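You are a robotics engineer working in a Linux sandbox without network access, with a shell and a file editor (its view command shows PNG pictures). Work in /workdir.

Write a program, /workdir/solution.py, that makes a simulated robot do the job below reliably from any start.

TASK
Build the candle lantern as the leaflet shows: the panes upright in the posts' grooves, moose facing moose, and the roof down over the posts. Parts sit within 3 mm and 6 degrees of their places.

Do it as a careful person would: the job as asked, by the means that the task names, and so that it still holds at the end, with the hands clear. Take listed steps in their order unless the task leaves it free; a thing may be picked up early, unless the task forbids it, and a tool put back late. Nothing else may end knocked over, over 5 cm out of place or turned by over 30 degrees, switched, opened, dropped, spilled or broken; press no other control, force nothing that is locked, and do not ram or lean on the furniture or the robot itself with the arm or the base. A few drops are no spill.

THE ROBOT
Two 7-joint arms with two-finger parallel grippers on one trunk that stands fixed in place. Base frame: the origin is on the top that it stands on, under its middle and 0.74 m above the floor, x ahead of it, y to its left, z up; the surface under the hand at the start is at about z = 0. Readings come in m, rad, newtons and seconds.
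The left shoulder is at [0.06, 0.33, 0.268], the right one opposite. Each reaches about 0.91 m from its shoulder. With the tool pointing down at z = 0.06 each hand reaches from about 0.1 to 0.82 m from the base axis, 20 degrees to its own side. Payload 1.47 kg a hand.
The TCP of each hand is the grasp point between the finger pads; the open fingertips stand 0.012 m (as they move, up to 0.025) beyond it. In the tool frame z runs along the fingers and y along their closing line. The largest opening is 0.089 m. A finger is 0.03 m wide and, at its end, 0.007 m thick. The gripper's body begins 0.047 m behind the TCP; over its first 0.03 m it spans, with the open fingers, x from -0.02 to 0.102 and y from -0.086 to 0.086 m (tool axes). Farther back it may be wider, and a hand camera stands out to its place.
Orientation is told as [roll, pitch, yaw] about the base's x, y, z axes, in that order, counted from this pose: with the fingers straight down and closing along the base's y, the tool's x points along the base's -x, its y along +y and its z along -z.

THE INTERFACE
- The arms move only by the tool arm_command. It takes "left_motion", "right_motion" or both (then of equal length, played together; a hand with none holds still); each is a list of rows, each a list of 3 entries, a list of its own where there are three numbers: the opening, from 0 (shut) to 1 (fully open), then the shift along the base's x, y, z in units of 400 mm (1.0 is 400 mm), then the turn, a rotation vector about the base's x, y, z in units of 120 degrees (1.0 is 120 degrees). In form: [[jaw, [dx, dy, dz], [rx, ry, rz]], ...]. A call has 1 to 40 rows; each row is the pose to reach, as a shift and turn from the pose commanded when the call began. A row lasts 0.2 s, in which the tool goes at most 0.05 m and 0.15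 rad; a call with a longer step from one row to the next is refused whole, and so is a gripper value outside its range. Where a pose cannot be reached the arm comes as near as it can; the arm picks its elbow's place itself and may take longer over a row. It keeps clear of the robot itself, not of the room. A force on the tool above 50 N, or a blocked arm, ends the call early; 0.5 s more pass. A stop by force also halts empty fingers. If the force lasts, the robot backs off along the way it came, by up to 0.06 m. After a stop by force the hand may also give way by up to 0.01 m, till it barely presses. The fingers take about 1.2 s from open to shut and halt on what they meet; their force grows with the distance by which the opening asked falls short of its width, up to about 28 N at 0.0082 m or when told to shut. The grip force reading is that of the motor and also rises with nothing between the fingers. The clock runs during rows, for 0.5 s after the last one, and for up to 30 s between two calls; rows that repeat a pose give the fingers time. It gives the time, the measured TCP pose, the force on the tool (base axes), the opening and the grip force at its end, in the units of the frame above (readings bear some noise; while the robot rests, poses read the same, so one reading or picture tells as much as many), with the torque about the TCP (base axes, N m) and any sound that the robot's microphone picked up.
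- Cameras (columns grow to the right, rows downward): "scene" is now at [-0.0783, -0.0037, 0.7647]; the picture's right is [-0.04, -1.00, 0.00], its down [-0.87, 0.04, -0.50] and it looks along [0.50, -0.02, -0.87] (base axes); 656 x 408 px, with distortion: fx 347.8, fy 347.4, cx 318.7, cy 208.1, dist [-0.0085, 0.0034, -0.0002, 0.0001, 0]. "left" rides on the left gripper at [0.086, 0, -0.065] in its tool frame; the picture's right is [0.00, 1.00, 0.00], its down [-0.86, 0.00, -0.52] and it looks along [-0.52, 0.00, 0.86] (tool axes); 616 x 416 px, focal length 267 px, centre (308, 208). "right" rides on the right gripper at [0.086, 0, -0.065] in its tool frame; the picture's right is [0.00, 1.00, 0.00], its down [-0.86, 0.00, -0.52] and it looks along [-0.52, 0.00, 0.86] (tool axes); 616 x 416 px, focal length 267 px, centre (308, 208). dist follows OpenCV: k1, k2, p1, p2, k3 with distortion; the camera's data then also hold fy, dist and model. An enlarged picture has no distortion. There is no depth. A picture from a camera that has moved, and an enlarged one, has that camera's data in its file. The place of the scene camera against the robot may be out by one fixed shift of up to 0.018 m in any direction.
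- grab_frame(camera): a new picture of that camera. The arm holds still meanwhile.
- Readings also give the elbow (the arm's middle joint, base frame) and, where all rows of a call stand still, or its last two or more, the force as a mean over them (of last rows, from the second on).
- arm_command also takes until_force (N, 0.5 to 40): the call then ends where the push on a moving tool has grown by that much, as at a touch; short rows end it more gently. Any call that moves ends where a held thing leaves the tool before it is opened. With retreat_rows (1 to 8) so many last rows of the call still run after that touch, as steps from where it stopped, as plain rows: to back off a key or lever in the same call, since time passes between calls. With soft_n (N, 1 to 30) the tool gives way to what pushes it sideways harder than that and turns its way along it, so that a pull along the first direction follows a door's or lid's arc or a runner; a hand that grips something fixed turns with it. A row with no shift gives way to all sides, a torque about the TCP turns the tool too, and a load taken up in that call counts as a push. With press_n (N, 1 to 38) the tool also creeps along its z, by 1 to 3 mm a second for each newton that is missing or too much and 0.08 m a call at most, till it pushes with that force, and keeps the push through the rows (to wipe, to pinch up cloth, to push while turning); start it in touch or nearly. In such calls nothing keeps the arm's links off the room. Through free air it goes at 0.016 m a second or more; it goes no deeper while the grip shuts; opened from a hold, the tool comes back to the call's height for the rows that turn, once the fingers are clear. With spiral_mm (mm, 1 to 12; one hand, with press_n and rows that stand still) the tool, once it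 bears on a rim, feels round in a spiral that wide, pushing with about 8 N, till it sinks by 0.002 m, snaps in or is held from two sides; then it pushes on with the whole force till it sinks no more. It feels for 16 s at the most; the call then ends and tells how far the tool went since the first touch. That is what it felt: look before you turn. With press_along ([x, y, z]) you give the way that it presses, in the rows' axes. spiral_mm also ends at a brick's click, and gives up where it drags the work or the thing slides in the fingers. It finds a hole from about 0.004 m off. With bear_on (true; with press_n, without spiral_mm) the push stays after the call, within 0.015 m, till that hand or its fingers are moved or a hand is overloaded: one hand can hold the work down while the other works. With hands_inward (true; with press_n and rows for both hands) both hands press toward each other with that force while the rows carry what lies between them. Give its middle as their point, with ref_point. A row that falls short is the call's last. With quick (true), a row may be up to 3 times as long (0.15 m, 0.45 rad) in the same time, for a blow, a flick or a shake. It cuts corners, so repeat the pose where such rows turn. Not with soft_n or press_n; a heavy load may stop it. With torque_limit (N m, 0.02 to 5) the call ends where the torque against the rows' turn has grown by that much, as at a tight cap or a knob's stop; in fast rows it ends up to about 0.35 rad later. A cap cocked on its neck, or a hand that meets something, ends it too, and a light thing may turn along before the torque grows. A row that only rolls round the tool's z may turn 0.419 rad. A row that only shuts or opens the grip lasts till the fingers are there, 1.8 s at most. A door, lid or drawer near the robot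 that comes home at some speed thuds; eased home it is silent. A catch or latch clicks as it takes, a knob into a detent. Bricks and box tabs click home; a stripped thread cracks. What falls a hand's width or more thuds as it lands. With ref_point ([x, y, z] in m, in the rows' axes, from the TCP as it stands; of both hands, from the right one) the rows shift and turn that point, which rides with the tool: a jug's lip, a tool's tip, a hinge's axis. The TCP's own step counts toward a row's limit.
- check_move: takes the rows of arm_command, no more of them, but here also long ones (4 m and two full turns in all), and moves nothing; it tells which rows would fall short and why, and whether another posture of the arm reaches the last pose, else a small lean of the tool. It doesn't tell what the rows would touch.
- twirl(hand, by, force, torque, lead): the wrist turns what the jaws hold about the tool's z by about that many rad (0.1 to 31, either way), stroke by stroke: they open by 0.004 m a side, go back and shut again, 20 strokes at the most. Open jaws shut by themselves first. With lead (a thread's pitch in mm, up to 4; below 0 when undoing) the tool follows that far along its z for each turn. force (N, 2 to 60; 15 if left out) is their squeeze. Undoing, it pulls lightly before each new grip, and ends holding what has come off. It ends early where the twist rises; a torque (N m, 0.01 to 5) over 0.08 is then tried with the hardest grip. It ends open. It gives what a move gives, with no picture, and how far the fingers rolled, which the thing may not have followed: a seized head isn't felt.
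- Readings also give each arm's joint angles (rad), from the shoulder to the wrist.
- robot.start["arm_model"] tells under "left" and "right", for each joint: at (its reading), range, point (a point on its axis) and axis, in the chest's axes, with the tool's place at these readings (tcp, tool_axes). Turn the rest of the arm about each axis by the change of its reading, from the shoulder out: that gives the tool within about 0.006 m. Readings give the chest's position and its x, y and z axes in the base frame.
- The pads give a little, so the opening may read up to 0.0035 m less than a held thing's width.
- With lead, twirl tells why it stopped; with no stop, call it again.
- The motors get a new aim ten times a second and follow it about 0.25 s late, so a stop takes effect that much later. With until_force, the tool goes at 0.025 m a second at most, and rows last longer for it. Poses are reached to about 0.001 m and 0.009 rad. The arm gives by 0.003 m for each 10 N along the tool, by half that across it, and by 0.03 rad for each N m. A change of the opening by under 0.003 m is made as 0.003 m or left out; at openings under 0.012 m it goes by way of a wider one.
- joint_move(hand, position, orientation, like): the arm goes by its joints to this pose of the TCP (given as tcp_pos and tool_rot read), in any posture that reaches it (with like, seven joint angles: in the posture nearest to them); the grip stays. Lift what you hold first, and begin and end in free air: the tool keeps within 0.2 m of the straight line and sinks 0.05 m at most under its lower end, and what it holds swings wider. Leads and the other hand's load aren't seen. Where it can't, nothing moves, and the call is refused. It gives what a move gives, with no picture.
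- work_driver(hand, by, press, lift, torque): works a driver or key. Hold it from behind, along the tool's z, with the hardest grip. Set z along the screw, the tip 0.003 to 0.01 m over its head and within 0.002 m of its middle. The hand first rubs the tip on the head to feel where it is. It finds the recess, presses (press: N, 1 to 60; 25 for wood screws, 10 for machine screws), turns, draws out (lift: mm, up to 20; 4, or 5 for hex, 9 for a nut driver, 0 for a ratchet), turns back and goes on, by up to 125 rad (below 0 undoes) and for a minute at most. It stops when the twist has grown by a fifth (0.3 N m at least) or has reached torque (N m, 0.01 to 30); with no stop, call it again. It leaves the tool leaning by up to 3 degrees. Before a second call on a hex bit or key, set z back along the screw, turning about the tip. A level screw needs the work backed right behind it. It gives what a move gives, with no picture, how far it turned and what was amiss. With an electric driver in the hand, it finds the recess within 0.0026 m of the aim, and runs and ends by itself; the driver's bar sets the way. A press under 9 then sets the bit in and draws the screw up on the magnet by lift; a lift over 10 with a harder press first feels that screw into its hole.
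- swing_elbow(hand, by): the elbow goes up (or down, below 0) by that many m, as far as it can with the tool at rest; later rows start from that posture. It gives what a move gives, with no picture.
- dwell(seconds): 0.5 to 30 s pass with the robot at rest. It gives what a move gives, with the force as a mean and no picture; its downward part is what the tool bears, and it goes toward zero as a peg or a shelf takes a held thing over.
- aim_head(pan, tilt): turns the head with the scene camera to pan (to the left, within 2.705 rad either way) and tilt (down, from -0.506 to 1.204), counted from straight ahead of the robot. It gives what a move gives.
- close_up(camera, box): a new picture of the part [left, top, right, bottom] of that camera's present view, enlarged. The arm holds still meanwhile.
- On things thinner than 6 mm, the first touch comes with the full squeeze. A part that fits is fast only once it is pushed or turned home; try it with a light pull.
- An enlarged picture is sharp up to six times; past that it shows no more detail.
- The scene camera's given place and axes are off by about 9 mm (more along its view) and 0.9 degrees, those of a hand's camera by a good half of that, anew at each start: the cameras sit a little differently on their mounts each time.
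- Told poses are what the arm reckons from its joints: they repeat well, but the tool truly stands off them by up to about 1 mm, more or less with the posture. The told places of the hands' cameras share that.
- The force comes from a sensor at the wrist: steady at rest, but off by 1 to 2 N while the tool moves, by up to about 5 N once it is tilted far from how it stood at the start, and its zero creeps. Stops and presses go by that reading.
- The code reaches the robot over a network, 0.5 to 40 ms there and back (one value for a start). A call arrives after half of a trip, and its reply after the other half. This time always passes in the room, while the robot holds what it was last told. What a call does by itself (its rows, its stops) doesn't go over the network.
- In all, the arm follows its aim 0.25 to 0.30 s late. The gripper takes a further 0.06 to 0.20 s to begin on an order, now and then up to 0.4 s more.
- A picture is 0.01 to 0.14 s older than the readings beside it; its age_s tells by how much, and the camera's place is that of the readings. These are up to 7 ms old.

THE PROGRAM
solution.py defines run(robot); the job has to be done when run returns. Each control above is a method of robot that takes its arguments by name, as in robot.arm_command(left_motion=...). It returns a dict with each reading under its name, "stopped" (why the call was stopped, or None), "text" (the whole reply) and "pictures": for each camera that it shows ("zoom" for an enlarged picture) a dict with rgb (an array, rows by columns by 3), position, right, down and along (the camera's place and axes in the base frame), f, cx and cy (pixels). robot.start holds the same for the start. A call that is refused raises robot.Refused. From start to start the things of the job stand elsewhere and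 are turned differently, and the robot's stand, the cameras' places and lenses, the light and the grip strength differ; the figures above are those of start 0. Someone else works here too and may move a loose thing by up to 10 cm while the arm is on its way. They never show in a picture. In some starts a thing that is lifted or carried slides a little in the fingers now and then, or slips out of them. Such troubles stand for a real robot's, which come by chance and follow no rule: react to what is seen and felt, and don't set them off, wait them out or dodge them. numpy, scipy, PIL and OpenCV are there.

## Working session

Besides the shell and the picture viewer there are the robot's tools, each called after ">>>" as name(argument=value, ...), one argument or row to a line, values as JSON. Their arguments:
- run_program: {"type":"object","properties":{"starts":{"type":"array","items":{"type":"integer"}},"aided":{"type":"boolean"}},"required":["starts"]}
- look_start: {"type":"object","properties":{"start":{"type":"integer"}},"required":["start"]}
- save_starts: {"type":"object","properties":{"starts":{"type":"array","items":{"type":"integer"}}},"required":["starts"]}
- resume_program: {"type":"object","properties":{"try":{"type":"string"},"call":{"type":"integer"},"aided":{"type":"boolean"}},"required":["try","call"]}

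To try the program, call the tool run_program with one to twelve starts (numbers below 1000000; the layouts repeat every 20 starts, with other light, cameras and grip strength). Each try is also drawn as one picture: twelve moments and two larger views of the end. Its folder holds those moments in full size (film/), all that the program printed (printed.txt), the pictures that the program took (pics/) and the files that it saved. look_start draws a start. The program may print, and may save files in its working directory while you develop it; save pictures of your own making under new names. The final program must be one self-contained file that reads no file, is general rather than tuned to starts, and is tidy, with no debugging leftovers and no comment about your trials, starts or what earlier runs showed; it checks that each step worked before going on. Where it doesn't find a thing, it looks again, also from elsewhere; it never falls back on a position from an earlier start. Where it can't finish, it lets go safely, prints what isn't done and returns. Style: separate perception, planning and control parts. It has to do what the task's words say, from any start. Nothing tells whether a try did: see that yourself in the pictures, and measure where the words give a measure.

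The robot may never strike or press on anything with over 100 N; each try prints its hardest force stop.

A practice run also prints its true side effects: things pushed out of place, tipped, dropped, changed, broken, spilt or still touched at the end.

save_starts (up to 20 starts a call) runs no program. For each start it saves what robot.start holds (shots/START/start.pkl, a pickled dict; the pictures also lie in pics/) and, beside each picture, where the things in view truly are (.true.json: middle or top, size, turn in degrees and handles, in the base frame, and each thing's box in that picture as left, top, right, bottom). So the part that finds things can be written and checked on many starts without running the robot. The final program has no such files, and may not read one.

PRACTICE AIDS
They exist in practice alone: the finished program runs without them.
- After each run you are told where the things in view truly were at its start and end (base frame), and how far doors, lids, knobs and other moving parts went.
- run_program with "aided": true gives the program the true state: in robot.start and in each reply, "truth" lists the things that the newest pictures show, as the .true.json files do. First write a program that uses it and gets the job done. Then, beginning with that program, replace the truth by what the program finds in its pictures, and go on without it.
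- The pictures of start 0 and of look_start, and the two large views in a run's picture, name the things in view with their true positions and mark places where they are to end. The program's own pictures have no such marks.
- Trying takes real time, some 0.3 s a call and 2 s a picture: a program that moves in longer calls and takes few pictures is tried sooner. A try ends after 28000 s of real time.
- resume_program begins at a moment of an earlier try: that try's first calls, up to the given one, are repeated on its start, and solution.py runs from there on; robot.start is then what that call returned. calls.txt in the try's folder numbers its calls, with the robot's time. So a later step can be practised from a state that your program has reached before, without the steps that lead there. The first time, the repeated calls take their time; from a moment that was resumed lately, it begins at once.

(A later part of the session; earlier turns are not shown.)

```bash
cd /workdir; sed -n 260,510p dev/p6_job.py
```

```text
            try:
                taker = self.take([part])
            except (Setback, self.robot.Refused):
                part.put(part.pose, giver.hand)
                part.lost = False
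                raise
            giver.load = None
            giver.set_opening(giver.grip.opening)
            giver.go(giver.aim @ pose(0.055 * UP), step=0.01)
        return self.use(taker.side)

    def fetch(self, parts):
        """Gets one of these parts into a hand in a way that suits a seat.  Returns the arm, or None if
        a fallen part had to be brought to a better place first."""
        for part in parts:
            if part.lost:
                self.search(part)
        if all(part.lost for part in parts):
            raise Setback(f"the {parts[0].shape.name} is not to be found")
        arm = self.take([part for part in parts if not part.lost])
        part = arm.load
        if not part:
            return None
        arm.go(shifted(arm.aim, (0, 0, 0.025)), step=0.006)
        if not part.fallen:
            return arm
        arm.go(at_height(arm.aim, HOVER + 0.03), step=0.015)
        self.bench.measure_part(arm.look_at(part, margin=0.02), part)
        giver = min(SHOULDERS, key=lambda side: partner_cost(self.bench, part, side) + 3 * (side != arm.side))
        if giver == arm.side and leaves_room(part.shape, inverse(part.place)):
            return self.hand_over(arm)
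        return self.lay_down(arm, giver)

    def lay_down(self, arm, giver):
        """Lays a part that is held by its side on a free spot, where the giver can take it well."""
        part = arm.load
        if part.shape is ROOF:
            return self.set_right(arm)
        hand, = self.touch_down(arm, laying_plans(self.bench, part, arm.side, giver))
        self.let_go(arm, hand @ part.place, None)

    def set_right(self, arm):
        """Brings an overturned roof back onto its foot."""
        roof = arm.load
        steep, low = self.touch_down(arm, righting_plans(self.bench, roof, arm.side))
        arm.load = None
        self.bench.lose(roof)
        arm.set_opening(arm.grip.opening)
        arm.go(low, step=0.006, guard=8)
        arm.go(arm.aim @ pose(0.045 * UP), step=0.006)

    def touch_down(self, arm, plans):
        """Lowers the held part onto the bench by the best of these plans.  Returns its hand poses."""
        plan = self.choose(plans)
        if not plan:
            raise Setback(f"no place to lay the {arm.load.shape.name} down")
        arm.travel(shifted(plan.hands[0], (0, 0, 0.045)))
        arm.go(shifted(plan.hands[0], (0, 0, -0.008)), step=0.003, guard=3)
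        return plan.hands

    def stow(self, arm):
        """Puts the held part back where it stood, or else down on a free spot of the bench."""
        part = arm.load
        if part.fallen:
            return self.lay_down(arm, arm.side)
        home, hold = straightened(part.home.pose), inverse(part.place)
        places = [(like, part.home.holder) for like in like_poses(part.shape, home)]
        places.sort(key=lambda place: strain(arm.side, place[0] @ hold))
        spots = [upright(*spot, 0, yaw_of(part.pose)) for spot in free_spots(self.bench, part, home[:2, 3])[::5]]
        for T, holder in places[:2] + [(spot, None) for spot in spots]:
            if np.isfinite(strain(arm.side, T @ hold)) and arm.visit([shifted(T @ hold, (0, 0, 0.045))]):
                arm.go(shifted(T @ hold, (0, 0, -0.004)), step=0.003, guard=5)
                if part.pose[2, 3] - T[2, 3] < 0.013:
                    return self.let_go(arm, T, holder)
        raise Setback(f"no place to put the {part.shape.name} down")

    # ---- fitting it ----

    def feel_pane(self, arm, seat, posts):
        """Touches a post's top twice with the pane's foot, to learn how far the pane has slid and
        swung.  Returns whether it hung level."""
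        pane, touches, yaw = arm.load, [], yaw_of(self.bench.base.pose @ seat)
        tops = [apply(post.pose, (-0.002, -0.002, POST_LENGTH)) for post in posts]
        choices = [(top, [upright(*top, yaw) @ pose((along, 0, 0)) @ inverse(pane.place) for along in (-0.014, 0.014)])
                   for top in tops]
        top, hands = min(choices, key=lambda choice: max(strain(arm.side, hand) for hand in choice[1]))
        for hand in hands:
            arm.go(at_height(hand, arm.aim[2, 3]), step=0.02)
            if arm.go(shifted(hand, (0, 0, -0.012)), step=0.001, guard=3):
                raise Setback("the pane does not meet the post")
            touches.append(apply(inverse(arm.hand.pose), top))
            arm.go(shifted(arm.aim, (0, 0, 0.018)), step=0.01)
        pane.place, level = felt_pane(pane.place, touches)
        return level

    def measure_load(self, arm):
        part = arm.load
        view = arm.look_at(Thing(PANE_END, part.place, arm.hand) if part.shape in PANES else part, margin=0.022)
        fit = held_part(view, part.shape, part.pose)
        if fit.support < GOOD_FIT:
            raise Setback(f"the {part.shape.name} is not as it was in the fingers")
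        part.put(fit.pose, arm.hand)

    def measure_seat(self, arm, posts):
        """Measures the lantern, and returns the middle between the tops of these posts."""
        base = self.bench.base
        view = arm.look_at(base, *posts)
        if not self.bench.measure_lantern(view, 0.006):
            raise Setback("the base is not where it was seen")
        tops = []
        for post in posts:
            fit = EdgeFit(view, POST, post.pose, (0, 0, 0, 0.02, 0.02, 0.03), self.bench.blockers(view, post),
                          post.pose @ pose((0, 0, TENON))).best()
            tops.append(apply(fit.pose if fit.support > GOOD_FIT else post.pose, (0, 0, POST_LENGTH)))
        return np.mean(tops, axis=0) if posts else None

    def insert(self, arm, seat):
        """Brings the held part down into its seat.  Returns whether it got there."""
        part, base = arm.load, self.bench.base
        is_pane = part.shape in PANES
        posts = self.bench.posts_beside(seat) if is_pane else []
        mouth = {CANDLE: CUP_TOP, POST: BASE_TOP}.get(part.shape, POST_TOP)

        def holding(T):
            return T @ inverse(part.place)

        hover = holding(at_height(base.pose @ seat, mouth + SLIDE_ROOM))
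        aside = [shifted(hover, step * unit(hover[:3, 0] * (1, 1, 0))) for step in (0.035, 0.02)]
        if not arm.visit(aside * (part.shape is ROOF) + [hover]):
            raise Setback(f"no way to bring the {part.shape.name}")
        between_tops = self.measure_seat(arm, posts)
        if is_pane:
            if not any(self.feel_pane(arm, seat, posts) for _ in range(4)):
                raise Setback("the pane keeps moving in the fingers")
            arm.go(holding(at_height(base.pose @ seat, mouth + 0.03)), step=0.02)
        self.measure_load(arm)
        goal = base.pose @ seat
        entry = at_height(goal, mouth)
        if is_pane:
            entry[:2, 3] = between_tops[:2]
            way = pane_entry(entry)
        else:
            way = [shifted(entry, (0, 0, 0.004)), shifted(entry, (0, 0, -0.005))]
        if part.shape is ROOF:
            arm.go(holding(shifted(entry, (0, 0, 0.018))), step=0.02)
        unloaded = arm.force
        if arm.settle(holding(way[0])) and all(arm.go(holding(T), 0.0015, 0.015, guard=4 if is_pane else 6)
                                               and not (is_pane and arm.force - unloaded > 1.8) for T in way[1:]):
            above = shifted(holding(goal), (0, 0, 0.004))
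            poses = straight(arm.aim, above, 0.005) if above[2, 3] < arm.aim[2, 3] else [arm.aim]
            arm.follow(poses + straight(poses[-1], shifted(above, (0, 0, -0.007)), 0.001), guard=6)
        if part.pose[2, 3] - goal[2, 3] < (0.010 if is_pane else 0.003):
            return True
        arm.go(at_height(arm.aim, hover[2, 3]), step=0.008)
        return False

    def let_go(self, arm, T, holder):
        part, arm.load = arm.load, None
        part.put(T, holder)
        arm.set_opening(arm.grip.opening)
        arm.go(shifted(arm.aim, (0, 0, 0.04)), step=0.012)

    def is_seated(self, view, part):
        seat = part.place
        self.bench.measure_lantern(view, 0.006)
        seen = self.bench.measure(view, part, (0.002, 0.002, 0, 0.02, 0.02, 0.04 if part.shape.period else 0))
        part.place = seat
        return seen

    def fit(self, arm):
        """Sets the held part into a seat, and checks that it sits there."""
        part, base = arm.load, self.bench.base
        plan = self.choose(top_plans(self.bench, part, arm.side))
        if not plan:
            raise Setback(f"no way to bring the {part.shape.name}")
        seat = plan.seat
        for _ in range(3):
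            try:
                if self.insert(arm, seat):
                    break
            except FallsShort:
                arm.free_elbow()
        else:
            self.failed.append((arm.side, plan.hands[0]))
            raise Setback(f"the {part.shape.name} does not go in")
        self.let_go(arm, base.pose @ seat, base)
        if not self.inspect(arm, part, yaw_of(arm.aim), lambda view: self.is_seated(view, part)):
            self.bench.lose(part)
            raise Setback(f"the {part.shape.name} is not in its seat")

    # ---- the whole ----

    def next_parts(self):
        """The loose parts of the leaflet's first step that has any."""
        steps = ([part for part in self.bench.loose_parts() if part.shape in shapes] for shapes in LEAFLET_STEPS)
        return next(filter(None, steps), [])

    def holder(self):
        return next((arm for arm in self.arms.values() if arm.load), None)

    def work(self):
        """Does the leaflet's steps.  After a setback it takes stock; a part that will not go in twice
        is put down and taken anew."""
        ready, setbacks = False, 0
        for _ in range(MOST_ATTEMPTS):
            try:
                if not ready:
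                    self.prepare()
                    ready = True
                elif setbacks:
                    self.take_stock()
                    if self.holder() and (setbacks % 2 == 0 or self.holder().load.fallen):
                        self.stow(self.holder())
                if not self.next_parts():
                    return True
                arm = self.holder() or self.fetch(self.next_parts())
                if arm:
                    self.fit(arm)
                    setbacks = 0
            except (Setback, self.robot.Refused) as setback:
                print("Setback:", setback)
                setbacks += 1
                if setbacks > MOST_SETBACKS_IN_A_ROW:
                    break
        return False

    def wind_up(self):
        """Puts down what a hand still holds and takes the arms away."""
        for arm in self.arms.values():
            try:
                if arm.load:
                    self.stow(arm)
                arm.park()
            except (Setback, self.robot.Refused) as setback:
                print("Setback:", setback)

    def missing(self):
        """The names of the parts that are not in the lantern."""
        names = [shape.name for shape in (CANDLE, *[POST] * 4, *[MOOSE] * 2, *[PINE] * 2, ROOF)]
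        for part in self.bench.standing_in(self.bench.base) if self.bench.base else []:
            names.remove(part.shape.name)
        return names


def run(robot):
    job = Job(robot)
    done = job.work()
    job.wind_up()
    print("The lantern is built." if done else "Not done: " + ", ".join(job.missing()))
```

```bash
cd /workdir; cat dev/p3b_bench.py; cat dev/p9_debug.py; cat dev/x_roof.py; cat inj.sh
```

```text
GOOD_FIT, SURE_FIT, GOOD_MATCH = 0.55, 0.65, 0.4
STANDING = 0.25   # a part that leans less than this can be taken by its top


class Bench:
    """What is known of the things on the bench, and how pictures renew it."""

    def __init__(self):
        self.mast, self.wall = Thing(MAST, np.eye(4)), Thing(WALL, upright(BENCH_HIGH[0] - 0.16, 0))
        self.fixtures = [self.mast, self.wall, Thing(NEIGHBOUR, np.eye(4))]
        self.base = self.leaflet = self.other_hand = None
        self.racks, self.parts, self.prints = [], [], {}

    def things(self, but=()):
        known = self.fixtures + [self.base, self.leaflet, self.other_hand] + self.racks + self.parts
        return [thing for thing in known if thing is not None and thing not in but and not thing.lost]

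    def lose(self, part):
        """Notes that a part is no longer where it was."""
        part.put(part.pose)
        part.lost, part.shape = True, PLAIN_POST if part.shape is POST else part.shape

    def standing_in(self, holder):
        return [part for part in self.parts if part.holder is holder and not (part.lost or part.fallen)]

    def loose_parts(self):
        return [part for part in self.parts if part.holder is not self.base]

    def posts_beside(self, seat):
        return [part for part in self.standing_in(self.base)
                if part.shape is POST and distance(part.place, seat) < 0.055]

    def free_seats(self, shape):
        """Where such a part can go now.  A pane needs its two posts, and faces its like."""
        seated = self.standing_in(self.base)
        seats = [seat for seat in SEATS[shape] if all(distance(seat, part.place) > 0.01 for part in seated)]
        if shape not in PANES:
            return seats
        return [seat for seat in seats if len(self.posts_beside(seat)) == 2 and all(
            (distance(seat, pane.place) > 0.08) == (pane.shape is shape) for pane in seated if pane.shape in PANES)]

    def blockers(self, view, thing, but=()):
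        """The bodies that may hide parts of the thing."""
        near = [other for other in self.things(but=[thing, *but, *self.fixtures])
                if distance(other.pose, thing.pose) < 0.35]
        return view.fingers + [solid for other in near for solid in other.solids()]

    def whole(self, thing):
        """The shape of a thing with all that stands in it."""
        members = [(part.shape, part.place) for part in self.standing_in(thing)]
        if not members:
            return thing.shape
        return joined(thing.shape.name, [(thing.shape, np.eye(4))] + members, thing.shape.period)

    def pick_out(self, view, shape, low, high, yaws=None, height=0.0):
        """The best place of the shape that is on the bench, not in the leaflet's pictures.  Seen from
        above by a hand, things show less of their colours."""
        fits, faint = [], 0.4 if view.hand is None else 0.15
        for score, place in likely_places(view, shape, low, high, yaws, height):
            printed = self.leaflet and self.leaflet.solids()[0].gap(place[:3, 3] + 0.01 * UP) < 0
            if score > faint and not printed:
                fit = EdgeFit(view, shape, place, on_bench(0.008, 0.12 if shape.period else 0),
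                              view.fingers).best()
                fits.append((score + fit.support / 2, fit))
        return max(fits, key=lambda pair: pair[0])[1] if fits else None

    def discover(self, view):
        """Starts afresh from a picture of the whole bench.  What it does not show is noted as lost."""
        post_rack, pane_rack = Thing(POST_RACK, np.eye(4)), Thing(PANE_RACK, np.eye(4))
        candle, roof = Thing(CANDLE, np.eye(4)), Thing(ROOF, np.eye(4))
        self.base, self.leaflet, self.racks = Thing(BASE, np.eye(4)), None, [post_rack, pane_rack]
        self.parts = ([candle, roof] + [Thing(PLAIN_POST, hole, post_rack) for hole in POST_HOLES]
                      + [Thing(SLOTTED_PANE, slot, pane_rack) for slot in PANE_SLOTS])
        fit = self.pick_out(view, LEAFLET, (0.35, -0.3), (0.7, 0.3), np.arange(-0.5, 0.51, 0.025))
        if fit:
            self.leaflet, self.wall.place = Thing(LEAFLET, fit.pose), upright(fit.pose[0, 3], 0)
        for thing in (self.base, post_rack, pane_rack, candle, roof):
            thing.lost = not self.locate(view, thing, least=0.45)

    def locate(self, view, thing, least=SURE_FIT):
        """Finds an upright thing anywhere on the bench, with what stands in it.  Returns whether it did."""
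        fit = self.pick_out(view, self.whole(thing), BENCH_LOW, BENCH_HIGH)
        if fit is None or fit.support < least:
            return False
        thing.place, thing.lost = fit.pose, False
        for part in [thing] + self.standing_in(thing):
            part.home = Thing(part.shape, part.place, part.holder)
        if thing.shape is PANE_RACK:
            self.prints = dict.fromkeys(self.standing_in(thing), 0.0)
            for pane in self.prints:
                self.read_print(view, pane, weight=1.0 if view.hand is None else 0.2)
        return True

    def spot_roof(self, view, roof):
        """Finds the roof after a fall, on the bench or on the lantern.  Returns whether it did."""
        middle = self.base.pose[:2, 3]
        fits = [self.pick_out(view, ROOF, BENCH_LOW - 0.05, BENCH_HIGH + 0.05),
                self.pick_out(view, ROOF, middle - 0.07, middle + 0.07, height=POST_TOP)]
        fit = max(filter(None, fits), key=lambda fit: fit.support, default=None)
        if fit:
            roof.place = fit.pose
        return bool(fit)

    def read_print(self, view, pane, weight):
        """Adds what a view shows of this pane's colour.  The two reddest panes are the moose."""
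        self.prints[pane] += weight * mooseness(view, pane.pose, self.blockers(view, pane))
        for other, shape in zip(sorted(self.prints, key=self.prints.get), (PINE, PINE, MOOSE, MOOSE)):
            other.shape = shape

    def follow(self, view, thing, reach=0.13, least=GOOD_FIT):
        """Finds an upright thing again that may have been moved.  Returns whether it did."""
        low, high = np.clip(thing.pose[:2, 3] + [[-reach], [reach]], BENCH_LOW - 0.05, BENCH_HIGH + 0.05)
        yaws = yaw_of(thing.pose) + np.arange(-0.8, 0.81, 0.08) if thing.shape.period else None
        fit = self.pick_out(view, self.whole(thing), low, high, yaws, thing.pose[2, 3])
        if fit is None or fit.support < least:
            return False
        thing.place = fit.pose
        return True

    @staticmethod
    def shift_of(thing, before):
        """How far the thing's farthest point is from where it was."""
        return np.linalg.norm(thing.points() - apply(before, thing.shape.skeleton), axis=1).max()

    def measure(self, view, thing, spread, frame=None, least=GOOD_FIT):
        """Renews the thing's pose from a close view.  Returns whether the thing was there."""
        fit = EdgeFit(view, thing.shape, thing.pose, spread, self.blockers(view, thing), frame).best()
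        if fit.support < least:
            return False
        thing.put(fit.pose, thing.holder)
        return True

    def measure_lantern(self, view, slack):
        """Renews the base's pose from the edges of the base and of the posts in it."""
        posts = [part for part in self.standing_in(self.base) if part.shape is POST]
        shape = joined("lantern", [(BASE, np.eye(4))] + [(POST, post.place) for post in posts])
        blockers = self.blockers(view, self.base, but=posts)
        fit = EdgeFit(view, shape, self.base.pose, on_bench(slack, 0.05), blockers).best()
        if fit.support >= GOOD_FIT:
            self.base.place = fit.pose
        return fit.support >= GOOD_FIT

    def measure_part(self, view, part):
        """Measures a part that is to be taken.  Returns whether it was there."""
        shape, blockers = PLAIN_POST if part.shape is POST else part.shape, self.blockers(view, part)
        if part.fallen:
            fit = fallen_part(view, shape, part.pose, blockers)
        elif shape in PANES:
            guess = straightened(part.pose)
            fit = EdgeFit(view, SLOTTED_PANE, guess, (0.006, 0.006, 0, 0.045, 0, 0.02), blockers,
                          guess @ pose((0, 0, 0.009))).best()
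            if not edge_strength(view, shape.telltale, shape, fit.pose, blockers) > GOOD_FIT:
                return False
        elif shape is ROOF:
            fit = resting_roof(view, part.pose, blockers)
        else:
            spread = on_bench(0.007, 0.05) if shape is PLAIN_POST else on_bench(0.012, 0)
            fit = EdgeFit(view, shape, part.pose, spread, blockers).best()
        if fit.support < (SURE_FIT if shape is ROOF else GOOD_FIT):
            return False
        if shape is ROOF and lean_of(fit.pose) > STANDING:
            fit.pose = max((fit.pose @ turn for turn in quarter_turns()), key=lambda T: T[2, 0])
        if shape is PLAIN_POST and lean_of(fit.pose) < STANDING:
            fit.pose, clearness = groove_turn(view, fit.pose, blockers)
            if clearness < 0.2:
                return False
            part.shape = POST
        part.put(fit.pose, part.holder)
        if shape in PANES and not part.fallen:
            self.read_print(view, part, weight=4.0)
        return True

    def hunt(self, views, part):
        """The score and the pose of the best match for a lost part in these views."""
        return Hunt(views, part.shape, self.things(but=[self.mast])).best()


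# ---------------- DEBUG (dev only) ----------------
import re as _re, time as _time, pickle as _pickle, sys as _sys
np.set_printoptions(suppress=True, precision=2, linewidth=200)
_LOG = open('log.txt', 'w'); _N = [0]; _T0 = _time.time(); _TRUTH = {}; _CALLS = [0]
def _log(*a): print('%4.0f c%d' % (_time.time() - _T0, _CALLS[0]), *a, file=_LOG, flush=True)
def _p(T): return '%s y%.1f r%s' % ((T[:3, 3] * 1e3).round(1), np.degrees(yaw_of(T)), (np.array([-T[1, 2], T[0, 2]]) * 1e3).round(0))
_best = EdgeFit.best
def _best2(self):
    f = _best(self); v = self.view
    if not hasattr(v, 'number'): v.number = _N[0]; _N[0] += 1; v.drawn = v.rgb.astype(np.uint8).copy(); v.lines = 0
    P, N = visible_edges(v.camera, self.shape, f.pose, self.blockers, 2000)
    if len(P):
        uv = v.camera.pixels(apply(f.pose, P)); found = v.nearest_edges(uv, N, 1.5)[1]
        for (a, b), ok in zip(np.rint(uv).astype(int), found): v.drawn[b, a] = (0, 255, 255) if ok else (0, 0, 255)
    v.lines += 1
    cv2.putText(v.drawn, '%d %s %.2f' % (v.number, self.shape.name, f.support), (4, 13 * v.lines), 0, .4, (255, 255, 255), 1)
    cv2.imwrite('v%03d.png' % v.number, v.drawn[..., ::-1])
    d = inverse(self.frame) @ f.pose @ inverse(self.inner)
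    _log('   fit v%d %s s%.2f n%d' % (v.number, self.shape.name, f.support, len(P)), _p(f.pose), 'd', (d[:3, 3] * 1e3).round(1), (Rotation.from_matrix(d[:3, :3]).as_rotvec() * 1e3).round(0))
    _pickle.dump(dict(rgb=v.rgb.astype(np.uint8), cam=(v.camera.pose, v.camera.f, v.camera.centre, v.camera.size), hand=v.hand, opening=v.opening, name=self.shape.name, guess=self.frame @ self.inner, frame=self.frame, spread=self.spread, pose=f.pose,
        blockers=[(s.normals, s.offsets) for s in self.blockers]), open('v%03d_%d.pkl' % (v.number, v.lines), 'wb')) if v.lines < 4 else None
    return f
EdgeFit.best = _best2
class _Spy:
    def __init__(s, r): s.r = r; s.start = r.start; s.Refused = r.Refused
    def __getattr__(s, n):
        def call(**k):
            try: r = getattr(s.r, n)(**k)
            except s.r.Refused as e:
                _log('REFUSED', n, e); raise
            _CALLS[0] += 1
            if n == 'close_up' and 'truth' in r:
                for arm in _JOB[0].arms.values():
                    if arm.load:
                        ts = [t for t in r['truth'] if np.linalg.norm(np.array(t['centre']) - arm.hand.pose[:3, 3]) < 0.085]
                        for t in ts: _log('   TRUE in hand', t['name'], apply(inverse(arm.hand.pose), t['centre']) * 1e3, 'tilt', t.get('tilt'), 'yaw', round(np.degrees(wrap(np.radians(t['yaw']) - yaw_of(arm.hand.pose)))))
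            if n == 'arm_command':
                for h in ('left', 'right'):
                    if h + '_motion' in k:
                        _log(' ', h[0], len(k[h + '_motion']), 'g%s' % k['until_force'] if 'until_force' in k else '', 't%.1f' % r['t'], (np.array(r[h + '_tcp_pos']) * 1e3).round(1), r[h + '_tool_rot'], 'F', r[h + '_force'], 'w', r[h + '_grip_width'], 'e%.2f' % r[h + '_elbow'][2], ('STOP ' + str(r['stopped']) + ' || ' + ('' if 'as much as was asked' in r['stopped'] else r['text'][:600].replace('\n', ' '))) if r['stopped'] else '', 'SHORT' if 'short' in r['text'] else '')
                for l in r['text'].split('\n'):
                    if 'sound' in l or 'heard' in l or 'short' in l: _log('    TEXT', l[:300])
            elif n == 'check_move':
                if 'fall short' in r['text']: _log('  check', _re.sub(r'row [0-9, ]+ ', '', r['text'][:400].replace('\n', ' '))[:200])
            elif n not in ('close_up', 'grab_frame'): _log(' ', n, r.get('stopped'))
            return r
        return call
def _trace(cls, name):
    f = getattr(cls, name)
    def g(*a, **k):
        name == 'choose' or _log(name.upper(), *[x.side if isinstance(x, Arm) else x.shape.name if isinstance(x, Thing) else '' for x in a[1:]])
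        try: r = f(*a, **k)
        except Setback as e:
            if not hasattr(e, 'told'): e.told = 1; _log('SETBACK', e)
            raise
        if name == 'calibrate': d = inverse(CAMERA_MOUNT) @ a[1].mount; _log('mount', d[:3, 3] * 1e3, Rotation.from_matrix(d[:3, :3]).as_rotvec() * 1e3, _p(a[0].bench.base.pose))
        if name == 'choose' and r: _log('plan %.2f' % r.cost, r.side, 'PUSH/LAY' if r.grip is None else 'SIDE w%.3f' % r.grip.width if r.seat is None else '', *[_p(h) for h in r.hands])
        if name == 'search': _log('searched', a[1].lost, a[1].fallen, a[1].middle * 1e3, 'lean %.0f' % np.degrees(lean_of(a[1].pose)))
        if name in ('measure_load', 'feel_pane'): _log('grip', _p(a[1].load.place))
        if name == 'insert': _log('inserted', r, _p(inverse(a[0].bench.base.pose) @ a[1].load.pose) if a[1].load else '')
        return r
    setattr(cls, name, g)
for _n, _f in list(vars(Job).items()):
    if callable(_f) and _n not in ('__init__', 'use', 'next_parts', 'run', 'measure_seat', 'is_seated', 'holder', 'missing', 'work', 'pick_by_side', 'overview', 'plan_taking', 'look_over'): _trace(Job, _n)
_cal = calibrate_mount
def calibrate_mount(*a):
    r = _cal(*a); _log('   errors', r[2] * 1e3); return r
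_JOB = []; _init = Job.__init__
def _init2(s, r): _JOB.append(s); _init(s, r)
Job.__init__ = _init2
_SNAP = True
def _snapshot(robot):
    job = _JOB[0]
    if not job.next_parts(): return
    v = job.head.look_at_bench()
    _pickle.dump(dict(rgb=v.rgb.astype(np.uint8), cam=(v.camera.pose, v.camera.f, v.camera.centre, v.camera.size), things=[(t.shape.name, t.pose) for t in job.bench.things()]), open('end.pkl', 'wb'))
_run = run
def run(robot):
    _run(_Spy(robot))
    if _SNAP: _snapshot(robot)
    print('real %.0fs, %d calls' % (_time.time() - _T0, _CALLS[0]))

# ---- injected roof drops (dev only)
_fetch = Job.fetch; _TODO = []
def _tr(job):
    ts = [t for t in job.robot.r.grab_frame(camera='scene').get('truth', []) if 'roof' in t['name']]
    return [(np.round(np.array(t['centre']) * 1e3).tolist(), t['tilt']) for t in ts]
def _fetch2(job, parts):
    if not _TODO:
        st = job.robot.start
        rng = np.random.default_rng(int(abs(st['pictures']['scene']['position'][0]) * 1e7) + int(st['pictures']['scene']['rgb'].sum()) % 9999 + _SEED)
        _TODO.extend([rng] + _MODES[::-1])
    arm = _fetch(job, parts); rng = _TODO[0]
    if arm and arm.load.shape is ROOF and len(_TODO) > 1:
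        mode = _TODO.pop(); part = arm.load; b = job.bench
        for _ in range(40):
            a = rng.uniform(0, 7); d = np.array([np.cos(a), np.sin(a)])
            if mode == 'flip':
                spots = free_spots(b, part, np.array([.35, 0])); xy = spots[rng.integers(len(spots))]
                goal = upright(*xy, .27, bearing(arm.side, xy) + np.pi + rng.uniform(-.7, .7))
                level = goal @ pose(turn=(0, 1.55, 0)); low = at_height(level, .115)
                if not (.33 < np.linalg.norm(xy - SHOULDERS[arm.side]) < .6) or min(clearance(T, .06, b.things(but=[part]), [apply(part.place, ROOF.skeleton)]) for T in (low, low @ pose(.07 * UP), low @ pose(.16 * UP))) < .02: continue
                if not arm.visit([goal]): continue
                if not arm.can_follow([blend(goal, level, .5), level, low, low @ pose(.06 * UP)]): continue
                arm.go(level); arm.go(low, step=.02)
                arm.load = None; b.lose(part); arm.set_opening(0.06)
                arm.go(low @ pose(.06 * UP), step=.02); arm.go(at_height(arm.aim, .27)); arm.go(goal)
                raise Setback('INJECTED flip')
            if mode == 'lantern': xy = b.base.pose[:2, 3] + rng.uniform(.03, .06) * d; yaw = yaw_of(b.base.pose) + rng.uniform(-.4, .4) + QUARTER * rng.integers(4)
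            else: xy = b.racks[rng.integers(2)].pose[:2, 3] + rng.uniform(.04, .11) * d; yaw = rng.uniform(0, 7)
            if mode == 'rack' and (np.linalg.norm(xy - b.base.pose[:2, 3]) < .16 or xy[0] > b.wall.pose[0, 3] - .1 or abs(xy[1]) > .38): continue
            goal = upright(*xy, .244, yaw)
            if strain(arm.side, goal) < 2 and arm.visit([goal]): break
        else: return arm
        arm.load = None; b.lose(part); arm.set_opening(0.06)
        raise Setback('INJECTED drop on ' + mode)
    return arm
Job.fetch = _fetch2
_search = Job.search
def _search2(job, part):
    _search(job, part)
    if part.shape is ROOF:
        job.overview(); print('  search:', 'lost' if part.lost else 'fallen' if part.fallen else 'found', (part.middle * 1e3).round(), 'lean %.0f' % np.degrees(lean_of(part.pose)), 'TRUE', *_tr(job))
Job.search = _search2
_hunt = Bench.hunt
def _hunt2(b, views, part):
    s, T = _hunt(b, views, part); _log('hunt', len(views), 's%.2f' % s, apply(T, part.shape.middle) * 1e3, 'lean %.0f' % np.degrees(lean_of(T))); return s, T
Bench.hunt = _hunt2
#!/bin/bash
cd /workdir; ./build.sh; echo "_SEED = $1; _WHICH = lambda rng: $2" >> solution.py; cat dev/x_inject.py >> solution.py
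```

```bash
cd /workdir; sed -n 1,30p dev/p1_geom.py; cat ed.py; cat dev/t11.py; cat dev/t27.py
```

```text
"""Builds the candle lantern: candle, four posts, two moose panes, two pine panes, roof.

The file's sections are: geometry, the shapes of the parts, perception, planning, control, and the
job itself.  Lengths are in metres, angles in radians, poses are 4 x 4 matrices.
"""
import itertools
from contextlib import contextmanager
from dataclasses import dataclass, field
from functools import cached_property, lru_cache

import cv2
import numpy as np
from scipy import ndimage
from scipy.optimize import least_squares
from scipy.spatial import ConvexHull, KDTree
from scipy.spatial.transform import Rotation

# ======================================================================================
# Geometry
# ======================================================================================

MM = 0.001
QUARTER = np.pi / 2
UP = np.array([0.0, 0.0, 1.0])


def pose(position=(0, 0, 0), turn=(0, 0, 0)):
    """The pose with this position and this rotation vector."""
    T = np.eye(4)
    T[:3, :3] = Rotation.from_rotvec(turn).as_matrix()
def sub(f,*pairs):
    p='/workdir/dev/'+f; s=open(p).read()
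    for a,b in zip(pairs[::2],pairs[1::2]):
        assert s.count(a)==1,(f,s.count(a),a)
        s=s.replace(a,b)
    open(p,'w').write(s)
def cut(f,a,b,new):
    p='/workdir/dev/'+f; s=open(p).read(); i=s.index(a); j=s.index(b,i+1) if b else len(s)
    open(p,'w').write(s[:i]+new+s[j:])
exec(open('dev/common.py').read())
from multiprocessing import Pool
def one(f):
    D=pickle.load(open(f,'rb')); views=[vw(d) for d in D['views']]; shape=SH[D['name']]; t=D['truth']
    if not t or (t['tilt']<5 and shape is not CANDLE): return None
    things=[Thing(SH[n],T) for n,T in D['known'] if n in SH and n!='mast']
    out=f[14:-4].replace('drop','')+' '+shape.name[:5]; res=[]
    for vs in (views[:1],views):
        t0=time.time(); s,T=Hunt(vs,shape,things).best(); d=(apply(T,shape.middle)-t['centre'])*1e3; l=np.degrees(lean_of(T))
        out+=' | s%.2f d%.0f'%(s,np.linalg.norm(d))+(' tilt %.0f/%.0f'%(l,t['tilt']) if len(vs)>1 else ''); res.append(np.linalg.norm(d))
    return shape.name,out,res[0]<60,res[1]<6 and min(abs(l-t['tilt']),abs(180-l-t['tilt']))<7,s,time.time()-t0
if __name__=='__main__':
    R=sorted(r for r in Pool(2).map(one,sorted(glob.glob('runs/02[23]*/drop*.pkl'))) if r)
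    for r in R:
        if not r[3]: print(r[1])
    print('scene ok',sum(r[2] for r in R),'all ok',sum(r[3] for r in R),'of',len(R),'t%.1f'%np.mean([r[5] for r in R]),'scores',np.sort([r[4] for r in R if r[3]]).round(2))
exec(open('dev/common.py').read())
from multiprocessing import Pool
SH.update({'wall':WALL}); SH['post']=POST
TR={0:(242,-353,33,132),2:(371,97,33,132),4:(289,141,56,126),5:(504,20,58,98),13:(120,-199,33,132),16:(513,249,34,143)}
VS={0:(136,137),2:(103,104),4:(96,97),5:(97,98),13:(117,118),16:(126,127)}
def one(s):
    E=pickle.load(open(f'runs/033_start{s}/end.pkl','rb')); things=[Thing(SH[n],T) for n,T in E['things'] if n not in('mast','roof')]
    vs=[load(f'runs/033_start{s}/v{n:03d}_1.pkl')[1] for n in VS[s]]; txt=''; ims=[]
    for k in (1,2):
        t=time.time(); sc,T=Hunt(vs[:k],ROOF,things).best()
        txt+='%d views %d score %.2f mid %s lean %.0f true %s (%.0fs)\n'%(s,k,sc,(apply(T,ROOF.middle)*1e3).round(),np.degrees(lean_of(T)),TR[s],time.time()-t)
    B=vs[1].fingers+[so for th in things if th.shape not in (WALL,NEIGHBOUR) for so in th.solids()]
    f=fallen_part(vs[1],ROOF,T,B); txt+='   fit %.2f %s lean %.0f\n'%(f.support,(apply(f.pose,ROOF.middle)*1e3).round(),np.degrees(lean_of(f.pose)))
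    im=overlay(vs[1],[(ROOF,f.pose)],B,'%d %.2f'%(s,f.support))
    im[:139,-206:]=cv2.resize((vs[1].colours['rust']*255).astype(np.uint8),(206,139))[...,None]
    return txt,im
if __name__=='__main__':
    R=Pool(2).map(one,list(TR)); print(''.join(r[0] for r in R)); sheet([r[1] for r in R],'m1.png')
```

```bash
cd /workdir; cat dev/p4_plan.py
```

```text
# ======================================================================================
# Planning: which hand takes which part how, and which way it goes
# ======================================================================================

SHOULDERS = {"left": np.array([0.06, 0.33]), "right": np.array([0.06, -0.33])}
OTHER = {"left": "right", "right": "left"}
PARKED = {"left": upright(0.24, 0.54, 0.40, 2.2), "right": upright(0.24, -0.54, 0.40, -2.2)}
WAITING = {"left": upright(0.40, 0.32, 0.48, 2.0), "right": upright(0.40, -0.32, 0.48, -2.0)}
HOVER = 0.195      # with the TCP this high, the fingers pass over everything that stands
SLIDE_ROOM = 0.04  # a part can slide this far down in the fingers before it falls
OFFER_HEIGHT = 0.29   # at which one hand holds a part for the other
SEARCH_PLACES = [np.array(place) for place in itertools.product((0.15, 0.33, 0.51), (-0.36, -0.18, 0, 0.18, 0.36))]
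LOOKOUTS = [np.array(place) for place in ((0.27, -0.33), (0.27, 0.33), (0.27, 0), (0.43, -0.25), (0.43, 0.25))]
LEANS = (0.0, 0.35, -0.35)    # of the hand about its closing line, for places close to a shoulder


@dataclass
class Handling:
    """How a kind of part is taken."""
    height: float      # of the TCP above the part's foot
    width: float       # between the pads
    opening: float     # on the way down and after letting go
    turns: tuple       # the yaws that the hand may have against the part


ROUND = np.arange(24) * np.pi / 12
SQUARE = tuple(np.arange(4) * QUARTER)
HANDLING = {
    CANDLE: Handling(0.052, 0.036, 0.058, ROUND),
    POST: Handling(0.112, 0.020, 0.040, SQUARE),
    MOOSE: Handling(0.100, 0.003, 0.024, SQUARE[::2]),
    ROOF: Handling(0.066, 0.037, 0.060, SQUARE),
}


@dataclass
class SideGrip:
    """A way to take a part that has fallen."""
    height: float      # of the fingers above its foot that leaves just room for the other hand
    span: tuple        # the least and the greatest height that will do
    width: float
    opening: float
    depth: float       # how far the shut fingertips go beyond the part's axis
    sides: tuple = (1, 1)         # whether the hand may come along the part's x and along its y
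    turns: tuple = SQUARE[::2]    # of the hand, from closing across the part's length
    rolls: tuple = (0,)           # of the hand round the part's length
    pitch: float = 0.0            # of the fingers toward the part's top
    leans: int = 4                # how many steps the hand may lean either way about its closing line


SIDE_GRIPS = {
    CANDLE: [SideGrip(0.015, (0.01, 0.05), 0.036, 0.058, 0.018),
             SideGrip(0.015, (0.01, 0.05), 0.036, 0.054, 0.008, rolls=(0.3, -0.3)),
             SideGrip(0.030, (0.03, 0.03), 0.060, FULL_OPENING, -0.003, turns=SQUARE[1::2])],
    POST: [SideGrip(0.060, (0.025, 0.121), 0.020, 0.040, 0.010)],
    MOOSE: [SideGrip(0.050, (0.01, 0.101), 0.081, FULL_OPENING, 0.0015, (0, 1)),
            SideGrip(0.050, (0.03, 0.05), 0.003, 0.024, -0.016, (1, 0))],
    ROOF: [SideGrip(0.018, (0.018, 0.018), 0.016, 0.060, -0.041, (1, 0), SQUARE[1::2], pitch=ROOF_PITCH, leans=1)],
}
for table in (HANDLING, SIDE_GRIPS):
    table[PLAIN_POST], table[PINE] = table[POST], table[MOOSE]


def bearing(side, point):
    dx, dy = point[:2] - SHOULDERS[side]
    return np.arctan2(dy, dx)


def wrist_angle(side, hand):
    """The wrist's roll for a hand that points down; its stops are at 0 and at a full turn."""
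    return (yaw_of(hand) - bearing(side, hand[:3, 3])) % (2 * np.pi)


def strain(side, hand):
    """How awkward a pose is for an arm: below 1 it is easy, at infinity out of reach."""
    tcp_wrist_camera = apply(hand, [(0, 0, 0), (0, 0, 0.2), (-0.09, 0, 0.07)])[:, :2]
    own = (np.linalg.norm(tcp_wrist_camera[:2] - SHOULDERS[side], axis=1) + (0.06, 0)).min()
    other = (np.linalg.norm(tcp_wrist_camera - SHOULDERS[side] * (1, -1), axis=1) + (0.06, 0, -0.04)).min()
    roll = abs(wrist_angle(side, hand) - np.pi)
    if not 0.125 < own < 0.78 or other < 0.125 or roll > np.pi - 0.3 or lean_of(hand) > 0.85:
        return np.inf
    return (0.05 * roll + 2 * ramp(roll, np.pi - 0.8, np.pi - 0.3) + 4 * ramp(own, 0.23, 0.14)
            + 2 * ramp(own, 0.5, 0.78) + 5 * ramp(other, 0.24, 0.13) + 4 * lean_of(hand))


def clearance(hand, opening, things, load=()):
    """The least room between the things and the hand with the points of its load."""
    corners = apply(hand, np.vstack(hand_bodies(opening) + list(load)))
    room = 0.1
    for thing in things:
        if distance(hand, thing.pose) > thing.shape.radius + 0.3:
            continue
        points = apply(inverse(hand) @ thing.pose, thing.shape.skeleton)
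        room = min([room] + [solid.gap(points).min() for solid in hand_solids(opening)]
                   + [solid.gap(corners).min() for solid in thing.solids()])
    return room


def cost_of(side, hand, opening, things):
    cost = strain(side, hand)
    if np.isfinite(cost):
        room = min(clearance(hand, opening, things), apply(hand, np.vstack(hand_bodies(opening)))[:, 2].min())
        cost += np.inf if room < 0.003 else 6 * ramp(room, 0.025, 0.003) ** 2
    return cost


def straight(start, goal, step, turn_step=0.12):
    """Poses at even steps along the straight way, without the start."""
    turn = np.linalg.norm(turn_between(start, goal))
    count = max(1, int(np.ceil(distance(start, goal) / step)), int(np.ceil(turn / turn_step)))
    return [blend(start, goal, (k + 1) / count) for k in range(count)]


def crossing(side, start, roll, goal, step=0.035, turn_step=0.125):
    """Poses on the way to the goal that go round the shoulders and the mast, and roll the wrist
    from its present angle within its range."""
    leans = [upright(0, 0, 0, -yaw_of(T)) @ T for T in (start, goal)]
    fine = []
    for share in np.linspace(0, 1, 61):
        point = start[:3, 3] + share * (goal[:3, 3] - start[:3, 3])
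        for centre, keep in ((SHOULDERS["left"], 0.24), (SHOULDERS["right"], 0.24), (np.zeros(2), 0.22)):
            ends = [min(keep, np.linalg.norm(T[:2, 3] - centre)) for T in (start, goal)]
            keep = np.interp(share, (0, 0.3, 0.7, 1), (ends[0], keep, keep, ends[1]))
            keep = min(keep, max(ends) + distance(start, goal) / 4)
            away = point[:2] - centre
            point[:2] = centre + unit(away) * max(keep, np.linalg.norm(away))
        yaw = bearing(side, point) + roll + share * (wrist_angle(side, goal) - roll)
        T = upright(0, 0, 0, yaw) @ blend(*leans, share)
        T[:3, 3] = point
        fine.append(T)
    lengths = np.cumsum([0] + [max(distance(a, b) / step, np.linalg.norm(turn_between(a, b)) / turn_step, 1e-9)
                               for a, b in zip(fine, fine[1:])])
    marks = np.interp(np.linspace(0, lengths[-1], int(lengths[-1]) + 2)[1:], lengths, np.arange(61))
    return [blend(fine[min(int(m), 59)], fine[min(int(m), 59) + 1], m - min(int(m), 59)) for m in marks]


def safe_height(way, least, opening, things, load):
    """The lowest height at which the hand and its load clear the things all along the way."""
    height = least
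    for hand in way[::2] + way[-1:]:
        while height < 0.5 and clearance(at_height(hand, height), opening, things, load) < 0.022:
            height += 0.01
    return height


def holds_on(part):
    """The hand's poses on the top of a part, in the part's frame.  A fallen one may leave less room."""
    handling = HANDLING[part.shape]
    heights = (handling.height, handling.height + 0.01)[:1 + part.fallen]
    return [upright(0, 0, height, turn) @ pose(turn=(0, lean, 0))
            for height, turn, lean in itertools.product(heights, handling.turns, LEANS)]


def backed_off(hand, by):
    """The hand's pose this far back on its way in: as steeply up as its open fingers allow."""
    return shifted(hand, by * unit(UP - hand[:3, 1] * hand[2, 1]))


def in_fingers(shape, T):
    """The pose, in the hand's frame, that a part at T takes as the pads square it up."""
    across = T[1, :3]
    if shape in (CANDLE, ROOF) and abs(across[2]) < 0.7:
        across = across * (1, 1, 0)
    elif shape is ROOF:
        return T
    else:
        across = across * (np.abs(across) == np.abs(across).max())
    T = pose(turn=np.cross(T[:3, :3] @ unit(across), (0, 1, 0))) @ T
    T = shifted(T, (0, -apply(T, shape.middle)[1], 0))
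    return max(like_poses(shape, T), key=lambda like: like[0, 0]) if shape in PANES else T


def like_poses(shape, T):
    """The poses in which the shape is the same as in this one."""
    turns = np.arange(0, 2 * np.pi - 1e-6, shape.period) if shape.period else ROUND
    return [T @ upright(0, 0, 0, turn) for turn in turns]


@dataclass
class Plan:
    cost: float
    side: str
    part: Thing
    hands: list               # the hand's poses where it meets the part and where it leaves it
    grip: object = None       # none for a push
    seat: np.ndarray = None   # the part's final pose on the base, if this grip can bring it there

    def repeats(self, side, hand):
        return side == self.side and any(distance(hand, T) < 0.015 and np.linalg.norm(turn_between(hand, T)) < 0.3
                                         for T in self.hands)


def puts_for(bench, side, part, hold, costs):
    """Yields the cost, the part's pose on the base and the hand's pose for each way into a seat.
    `hold` is the hand's pose on the part; `costs` keeps the costs that are known already."""
    things = bench.things(but=[part, bench.other_hand])
    for seat in bench.free_seats(part.shape):
        for like in like_poses(part.shape, seat):
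            put = bench.base.pose @ like @ hold
            key = tuple(put.round(2).flat)
            if key not in costs:
                costs[key] = cost_of(side, put, HANDLING[part.shape].opening, things)
            yield costs[key], like, put


def top_plans(bench, part, side):
    """Yields the ways for this arm to bring the part, held by its top, to a seat."""
    handling, costs = HANDLING[part.shape], {}
    if part.fallen and part.shape not in PANES and lean_of(part.pose) > STANDING and not part.held:
        return
    gripped = straightened(part.pose) if part.holder and not part.fallen else part.pose
    for hold in [inverse(part.place)] if part.held else holds_on(part):
        picks = [] if part.held else [gripped @ hold]
        first = sum(cost_of(side, pick, handling.opening, bench.things(but=[part])) for pick in picks)
        if np.isfinite(first):
            for second, seat, put in puts_for(bench, side, part, hold, costs):
                roll = np.ptp([wrist_angle(side, hand) for hand in picks + [put]])
                yield Plan(first + second + 0.05 * roll, side, part, picks + [put], handling, seat)


def partner_cost(bench, part, side):
    """How hard it would be for the other arm to set the part into a seat."""
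    costs = {}
    puts = [put for hold in holds_on(part) for put in puts_for(bench, OTHER[side], part, hold, costs)]
    return min([8] + [cost for cost, _, _ in puts])


def leaves_room(shape, hold):
    """Whether this hold on a part's side lets the other hand at its top: low, square, camera down."""
    return hold[2, 0] > 0.96 and hold[2, 3] < SIDE_GRIPS[shape][0].height + 0.005


def side_holds(grip, T):
    """Yields the hand's poses, in the part's frame, on a part that has fallen to T.  Where the part
    seems to lie flat, the fingers close level."""
    up = T[2, :2] * np.maximum(grip.sides, np.abs(T[2, :2]) < 0.1)
    across = upright(0, 0, 0, np.arctan2(-up[1], -up[0])) @ pose(turn=(0, -QUARTER, 0))
    heights = [height for height in grip.height + 0.01 * outward(7) if grip.span[0] <= height <= grip.span[1]]
    for height, roll, turn, lean in itertools.product(heights, grip.rolls, grip.turns, 0.18 * outward(grip.leans)):
        tips = upright(0, 0, height, roll) @ across @ pose((0, 0, -grip.depth), (0, -grip.pitch, 0))
        tips = tips @ upright(0, 0, 0, turn) @ pose(turn=(0, lean, 0))
        yield tips @ pose((finger_reach(grip.width) + TIP_HALF * abs(np.tan(lean))) * UP)


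def side_plans(bench, part, side):
    """Yields the ways for this arm to take a fallen part by its side, and no other part with it."""
    extra = 5 + partner_cost(bench, part, side)
    others = [other for other in bench.things(but=[part]) if other in bench.parts]
    for grip in SIDE_GRIPS[part.shape]:
        for hold in side_holds(grip, part.pose):
            hand = part.pose @ hold
            way_in = [backed_off(hand, by) for by in (0.06, 0.03, 0.008)]
            cost = np.mean([cost_of(side, T, grip.opening, bench.things()) for T in way_in])
            if np.isfinite(cost) and clearance(backed_off(hand, -0.007), max(grip.width - 0.008, 0), others) > 0.002:
                cost += 3 * (not leaves_room(part.shape, hold)) + 10 * abs(hold[2, 3] - grip.height)
                yield Plan(cost + extra, side, part, [hand], grip)


def clear_pushes(bench, part):
    """Yields the pushes that bring a fallen part more into the open without meeting anything: how
    crowded it still lies then, the point that is pushed, and its shift.  Pushed off its middle, a
    part also swings."""
    points, others = part.points(), bench.things(but=[part])
    around = KDTree(np.vstack([other.points() for other in others])[:, :2])
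    solids = [solid for other in others for solid in other.solids()]

    def crowding(shifts):
        return ramp(around.query((points + shifts)[:, :2])[0], 0.08, 0).mean()

    def depth(shifts):
        return -min(0, *[solid.gap(points + shifts + 0.004 * UP).min() for solid in solids])

    lines = ((0, 0.12), (0, 0.06), (0, 0.03), (0.02, 0.05), (-0.02, 0.05), (0.045, 0.04), (-0.045, 0.04))
    for heading, (aside, length) in itertools.product(np.arctan2(*part.pose[1::-1, 2]) + ROUND[::2], lines):
        along, across, _ = apply(inverse(upright(*part.middle, heading)), points).T
        way, in_line = upright(0, 0, 0, heading)[:3, 0], np.abs(across - aside) < 0.009
        rear = in_line & (along < along[in_line].min(initial=0.01) + 0.004)
        shifts = length * np.outer((aside * across + 0.035 ** 2) / (aside ** 2 + 0.035 ** 2), way)
        end, shares = (part.middle + length * way)[:2], np.arange(0.002, length, 0.002) / length
        if (rear.any() and ((BENCH_LOW < end) & (end < BENCH_HIGH)).all() and crowding(shifts) < crowding(0) - 0.04
                and all(depth(share * shifts) < depth(0) + 2 * MM for share in shares)):
            yield crowding(shifts), points[rear].mean(axis=0), length * way


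def pushing_plans(bench, part, side):
    """Yields the ways for this arm to make the best of those pushes with shut fingertips."""
    others, fingertips = bench.things(but=[part]), square(TIP_HALF, -finger_reach(0), 0.008)
    for crowding, point, shift in sorted(clear_pushes(bench, part), key=lambda push: push[0])[:16]:
        way = unit(shift)
        heights = {max(floor + 0.0005, point[2] - 0.012) for floor in (0, RACK_TOP) if floor < point[2] + 0.005}
        for height, turn, lean, roll in itertools.product(heights, SQUARE, 0.45 * outward(1), 0.35 * outward(1)):
            hand = upright(0, 0, 0, np.arctan2(way[1], way[0]) + turn) @ pose(turn=(roll, lean, 0))
            corners = apply(hand, fingertips)
            start = shifted(hand, np.r_[(point - 0.024 * way - corners.mean(axis=0))[:2], height - corners[:, 2].min()])
            end = shifted(start, shift + 0.012 * way)
            cost = cost_of(side, shifted(start, 0.006 * UP), 0, bench.things()) + strain(side, end)
            if np.isfinite(cost) and all(clearance(shifted(T, 0.006 * UP), 0, others) > 0.003
                                         for T in straight(start, end, 0.015)):
                yield Plan(cost + 12 * crowding, side, part, [start, end])


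def offers(bench, side, hold):
    """Poses in which a level hand holds its part upright for the other one, the best first."""
    choices, mirror = [], np.sign(SHOULDERS[side][1])
    for x, y, slant in itertools.product((0.3, 0.35, 0.4), np.arange(0.05, 0.36, 0.05), (0.5, 0.9, -0.4)):
        spot = np.array([x, -mirror * y])
        yaw = bearing(side, spot) + mirror * slant - np.arctan2(-hold[1, 2], -hold[0, 2])
        far = np.linalg.norm(spot - SHOULDERS[side] * (1, -1))
        cost = 10 * abs(far - 0.33) + 2 * ramp(np.linalg.norm(spot - bench.base.pose[:2, 3]), 0.2, 0.05) + y
        choices.append((cost + abs(slant - 0.6), at_height(upright(*spot, 0, yaw) @ hold, OFFER_HEIGHT)))
    return [hand for _, hand in sorted(choices, key=lambda choice: choice[0])]


def laying_plans(bench, part, side, giver):
    """Yields the ways for this arm to lay down a part that it holds by its side, each costed also
    by how well the giver can take it from there."""
    axis, things, best = part.place[:3, 2], bench.things(but=[part]), SIDE_GRIPS[part.shape][0]
    lean = np.sign(axis[0]) * np.arcsin(axis[2])
    for spot, turn in itertools.product(free_spots(bench, part, np.array([0.35, 0]))[::3], SQUARE):
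        hand = upright(0, 0, 0, turn) @ pose(turn=(0, lean, 0))
        points = apply(hand @ part.place, part.shape.skeleton)
        hand = shifted(hand, np.r_[spot - points.mean(axis=0)[:2], -points[:, 2].min()])
        anew = hand @ part.place @ next(side_holds(best, hand @ part.place))
        laying = cost_of(side, backed_off(hand, 0.02), best.opening, things)
        taking = cost_of(giver, backed_off(anew, 0.02), best.opening, things)
        yield Plan(laying + min(taking, 8), side, part, [hand])


def righting_plans(bench, roof, side):
    """Yields the ways for this arm to stand the roof, held by an eave, on the opposite edge, and then
    to let it down between its open fingers."""
    things, hold = bench.things(but=[roof]), inverse(roof.place)
    load = [apply(roof.place, ROOF.skeleton[::3])]
    for spot, yaw in itertools.product(free_spots(bench, roof, np.array([0.33, 0]))[::3], ROUND[::2]):
        steep, low = (upright(*spot, 0, yaw) @ pose((-ROOF_HALF, 0, 0), (0, -tilt, 0)) @ pose((ROOF_HALF, 0, 0))
                      for tilt in (1.4, 0.55))
        hands = [steep @ hold, shifted(steep @ hold, apply(low, hold[:3, 3]) - apply(steep, hold[:3, 3]))]
        cost = sum(cost_of(side, hand, SIDE_GRIPS[ROOF][0].opening, things) for hand in hands)
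        if np.isfinite(cost) and clearance(hands[0], 0, things, load) > 0.01:
            yield Plan(cost, side, roof, hands)


def free_spots(bench, part, near):
    """Places on the bench with room all round, the nearest first."""
    taken = np.vstack([thing.points() for thing in bench.things(but=[part])])[:, :2]
    spots = np.array(list(itertools.product(np.arange(0.14, 0.52, 0.02), np.arange(-0.32, 0.33, 0.02))))
    room = np.linalg.norm(spots[:, None] - taken, axis=2).min(axis=1)
    costs = np.linalg.norm(spots - near[:2], axis=1) + 10 * np.maximum(0.14 - room, 0)
    return [spots[k] for k in np.argsort(costs) if room[k] > 0.095]


def easiest(side, choices):
    """The hand poses of these (extra cost, pose) pairs that seem in reach, the easiest first."""
    costs = [extra + strain(side, hand) + 5 * ramp(np.linalg.norm(apply(hand, (-0.04, 0, 0))[:2]), 0.22, 0.12)
             for extra, hand in choices]
    return [choices[k][1] for k in np.argsort(costs) if np.isfinite(costs[k])]


def vantages(side, thing, yaw):
    """Hand poses from which to measure a thing, the handiest first.  A pane is seen from outside."""
    lowest = max(HOVER, thing.points()[:, 2].max() + 0.06)
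    choices = []
    for turn, back, up in itertools.product(np.arange(-6, 6) * np.pi / 6, (0.03, 0.08), (0, 0.06)):
        hand = upright(*thing.pose[:2, 3], lowest + up, yaw + turn) @ pose((-back, 0, 0))
        extra = 0.4 * abs(turn) + 2 * back + up
        if thing.shape in PANES and thing.holder:
            outside = thing.pose[:3, 1] * np.sign(thing.pose[:3, 1] @ (thing.pose - thing.holder.pose)[:3, 3])
            hand = shifted(hand, 0.06 * outside * (1, 1, 0))
            aside = (hand @ CAMERA_MOUNT - thing.pose)[:3, 3] @ outside
            extra += 1.5 * ramp(aside, 0.11, 0.04) + 9 * (abs(aside) < 0.04)
        choices.append((extra, hand))
    return easiest(side, choices)


def calibration_poses(side, base):
    """For each of five stances round the base, near and far and off the middle, some hand poses."""
    stances = ((0.36, 0.03, 0.08), (HOVER, 0.0, -0.06), (0.36, 0.03, -0.08), (HOVER, 0.0, 0.06), (HOVER, 0.02, 0))
    for roll, (height, back, aside) in zip(np.linspace(1.0, 2 * np.pi - 1.0, 5), stances):
        choices = []
        for turn, more, flip in itertools.product(np.arange(-3, 4) * 0.25, (0, 0.04, -0.04), (1, 0, -1)):
            hand = upright(*base[:2, 3], height, bearing(side, base[:3, 3]) + roll + turn)
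            choices.append((abs(turn) + 8 * abs(more) + 0.3 * (1 - flip),
                            hand @ pose((-back - more, flip * aside, 0))))
        yield easiest(side, choices)


def pane_entry(mouth):
    """The poses that lead a pane into two grooves, one corner first.

    The grooves are barely wider apart than the pane, but a post gives way a little at its top.  So
    the tilted pane's low corner enters with room to spare, leans on its groove, and thereby makes
    room for the other one.  `mouth` is the pane's pose with its foot level with the posts' tops.
    """
    def tilted(inset, height, tilt):
        corner = pose((inset + GROOVE_FLOOR - POST_SPACING, 0, height), (0, -tilt, 0))
        return mouth @ corner @ pose((PANE_HALF, 0, 0))

    return [tilted(0.003, 0.003, 0.11), tilted(0.003, -0.005, 0.11), tilted(-0.0006, -0.005, 0.11),
            tilted(-0.0010, -0.005, 0.0), tilted(0.0005, -0.012, 0.0)]
```

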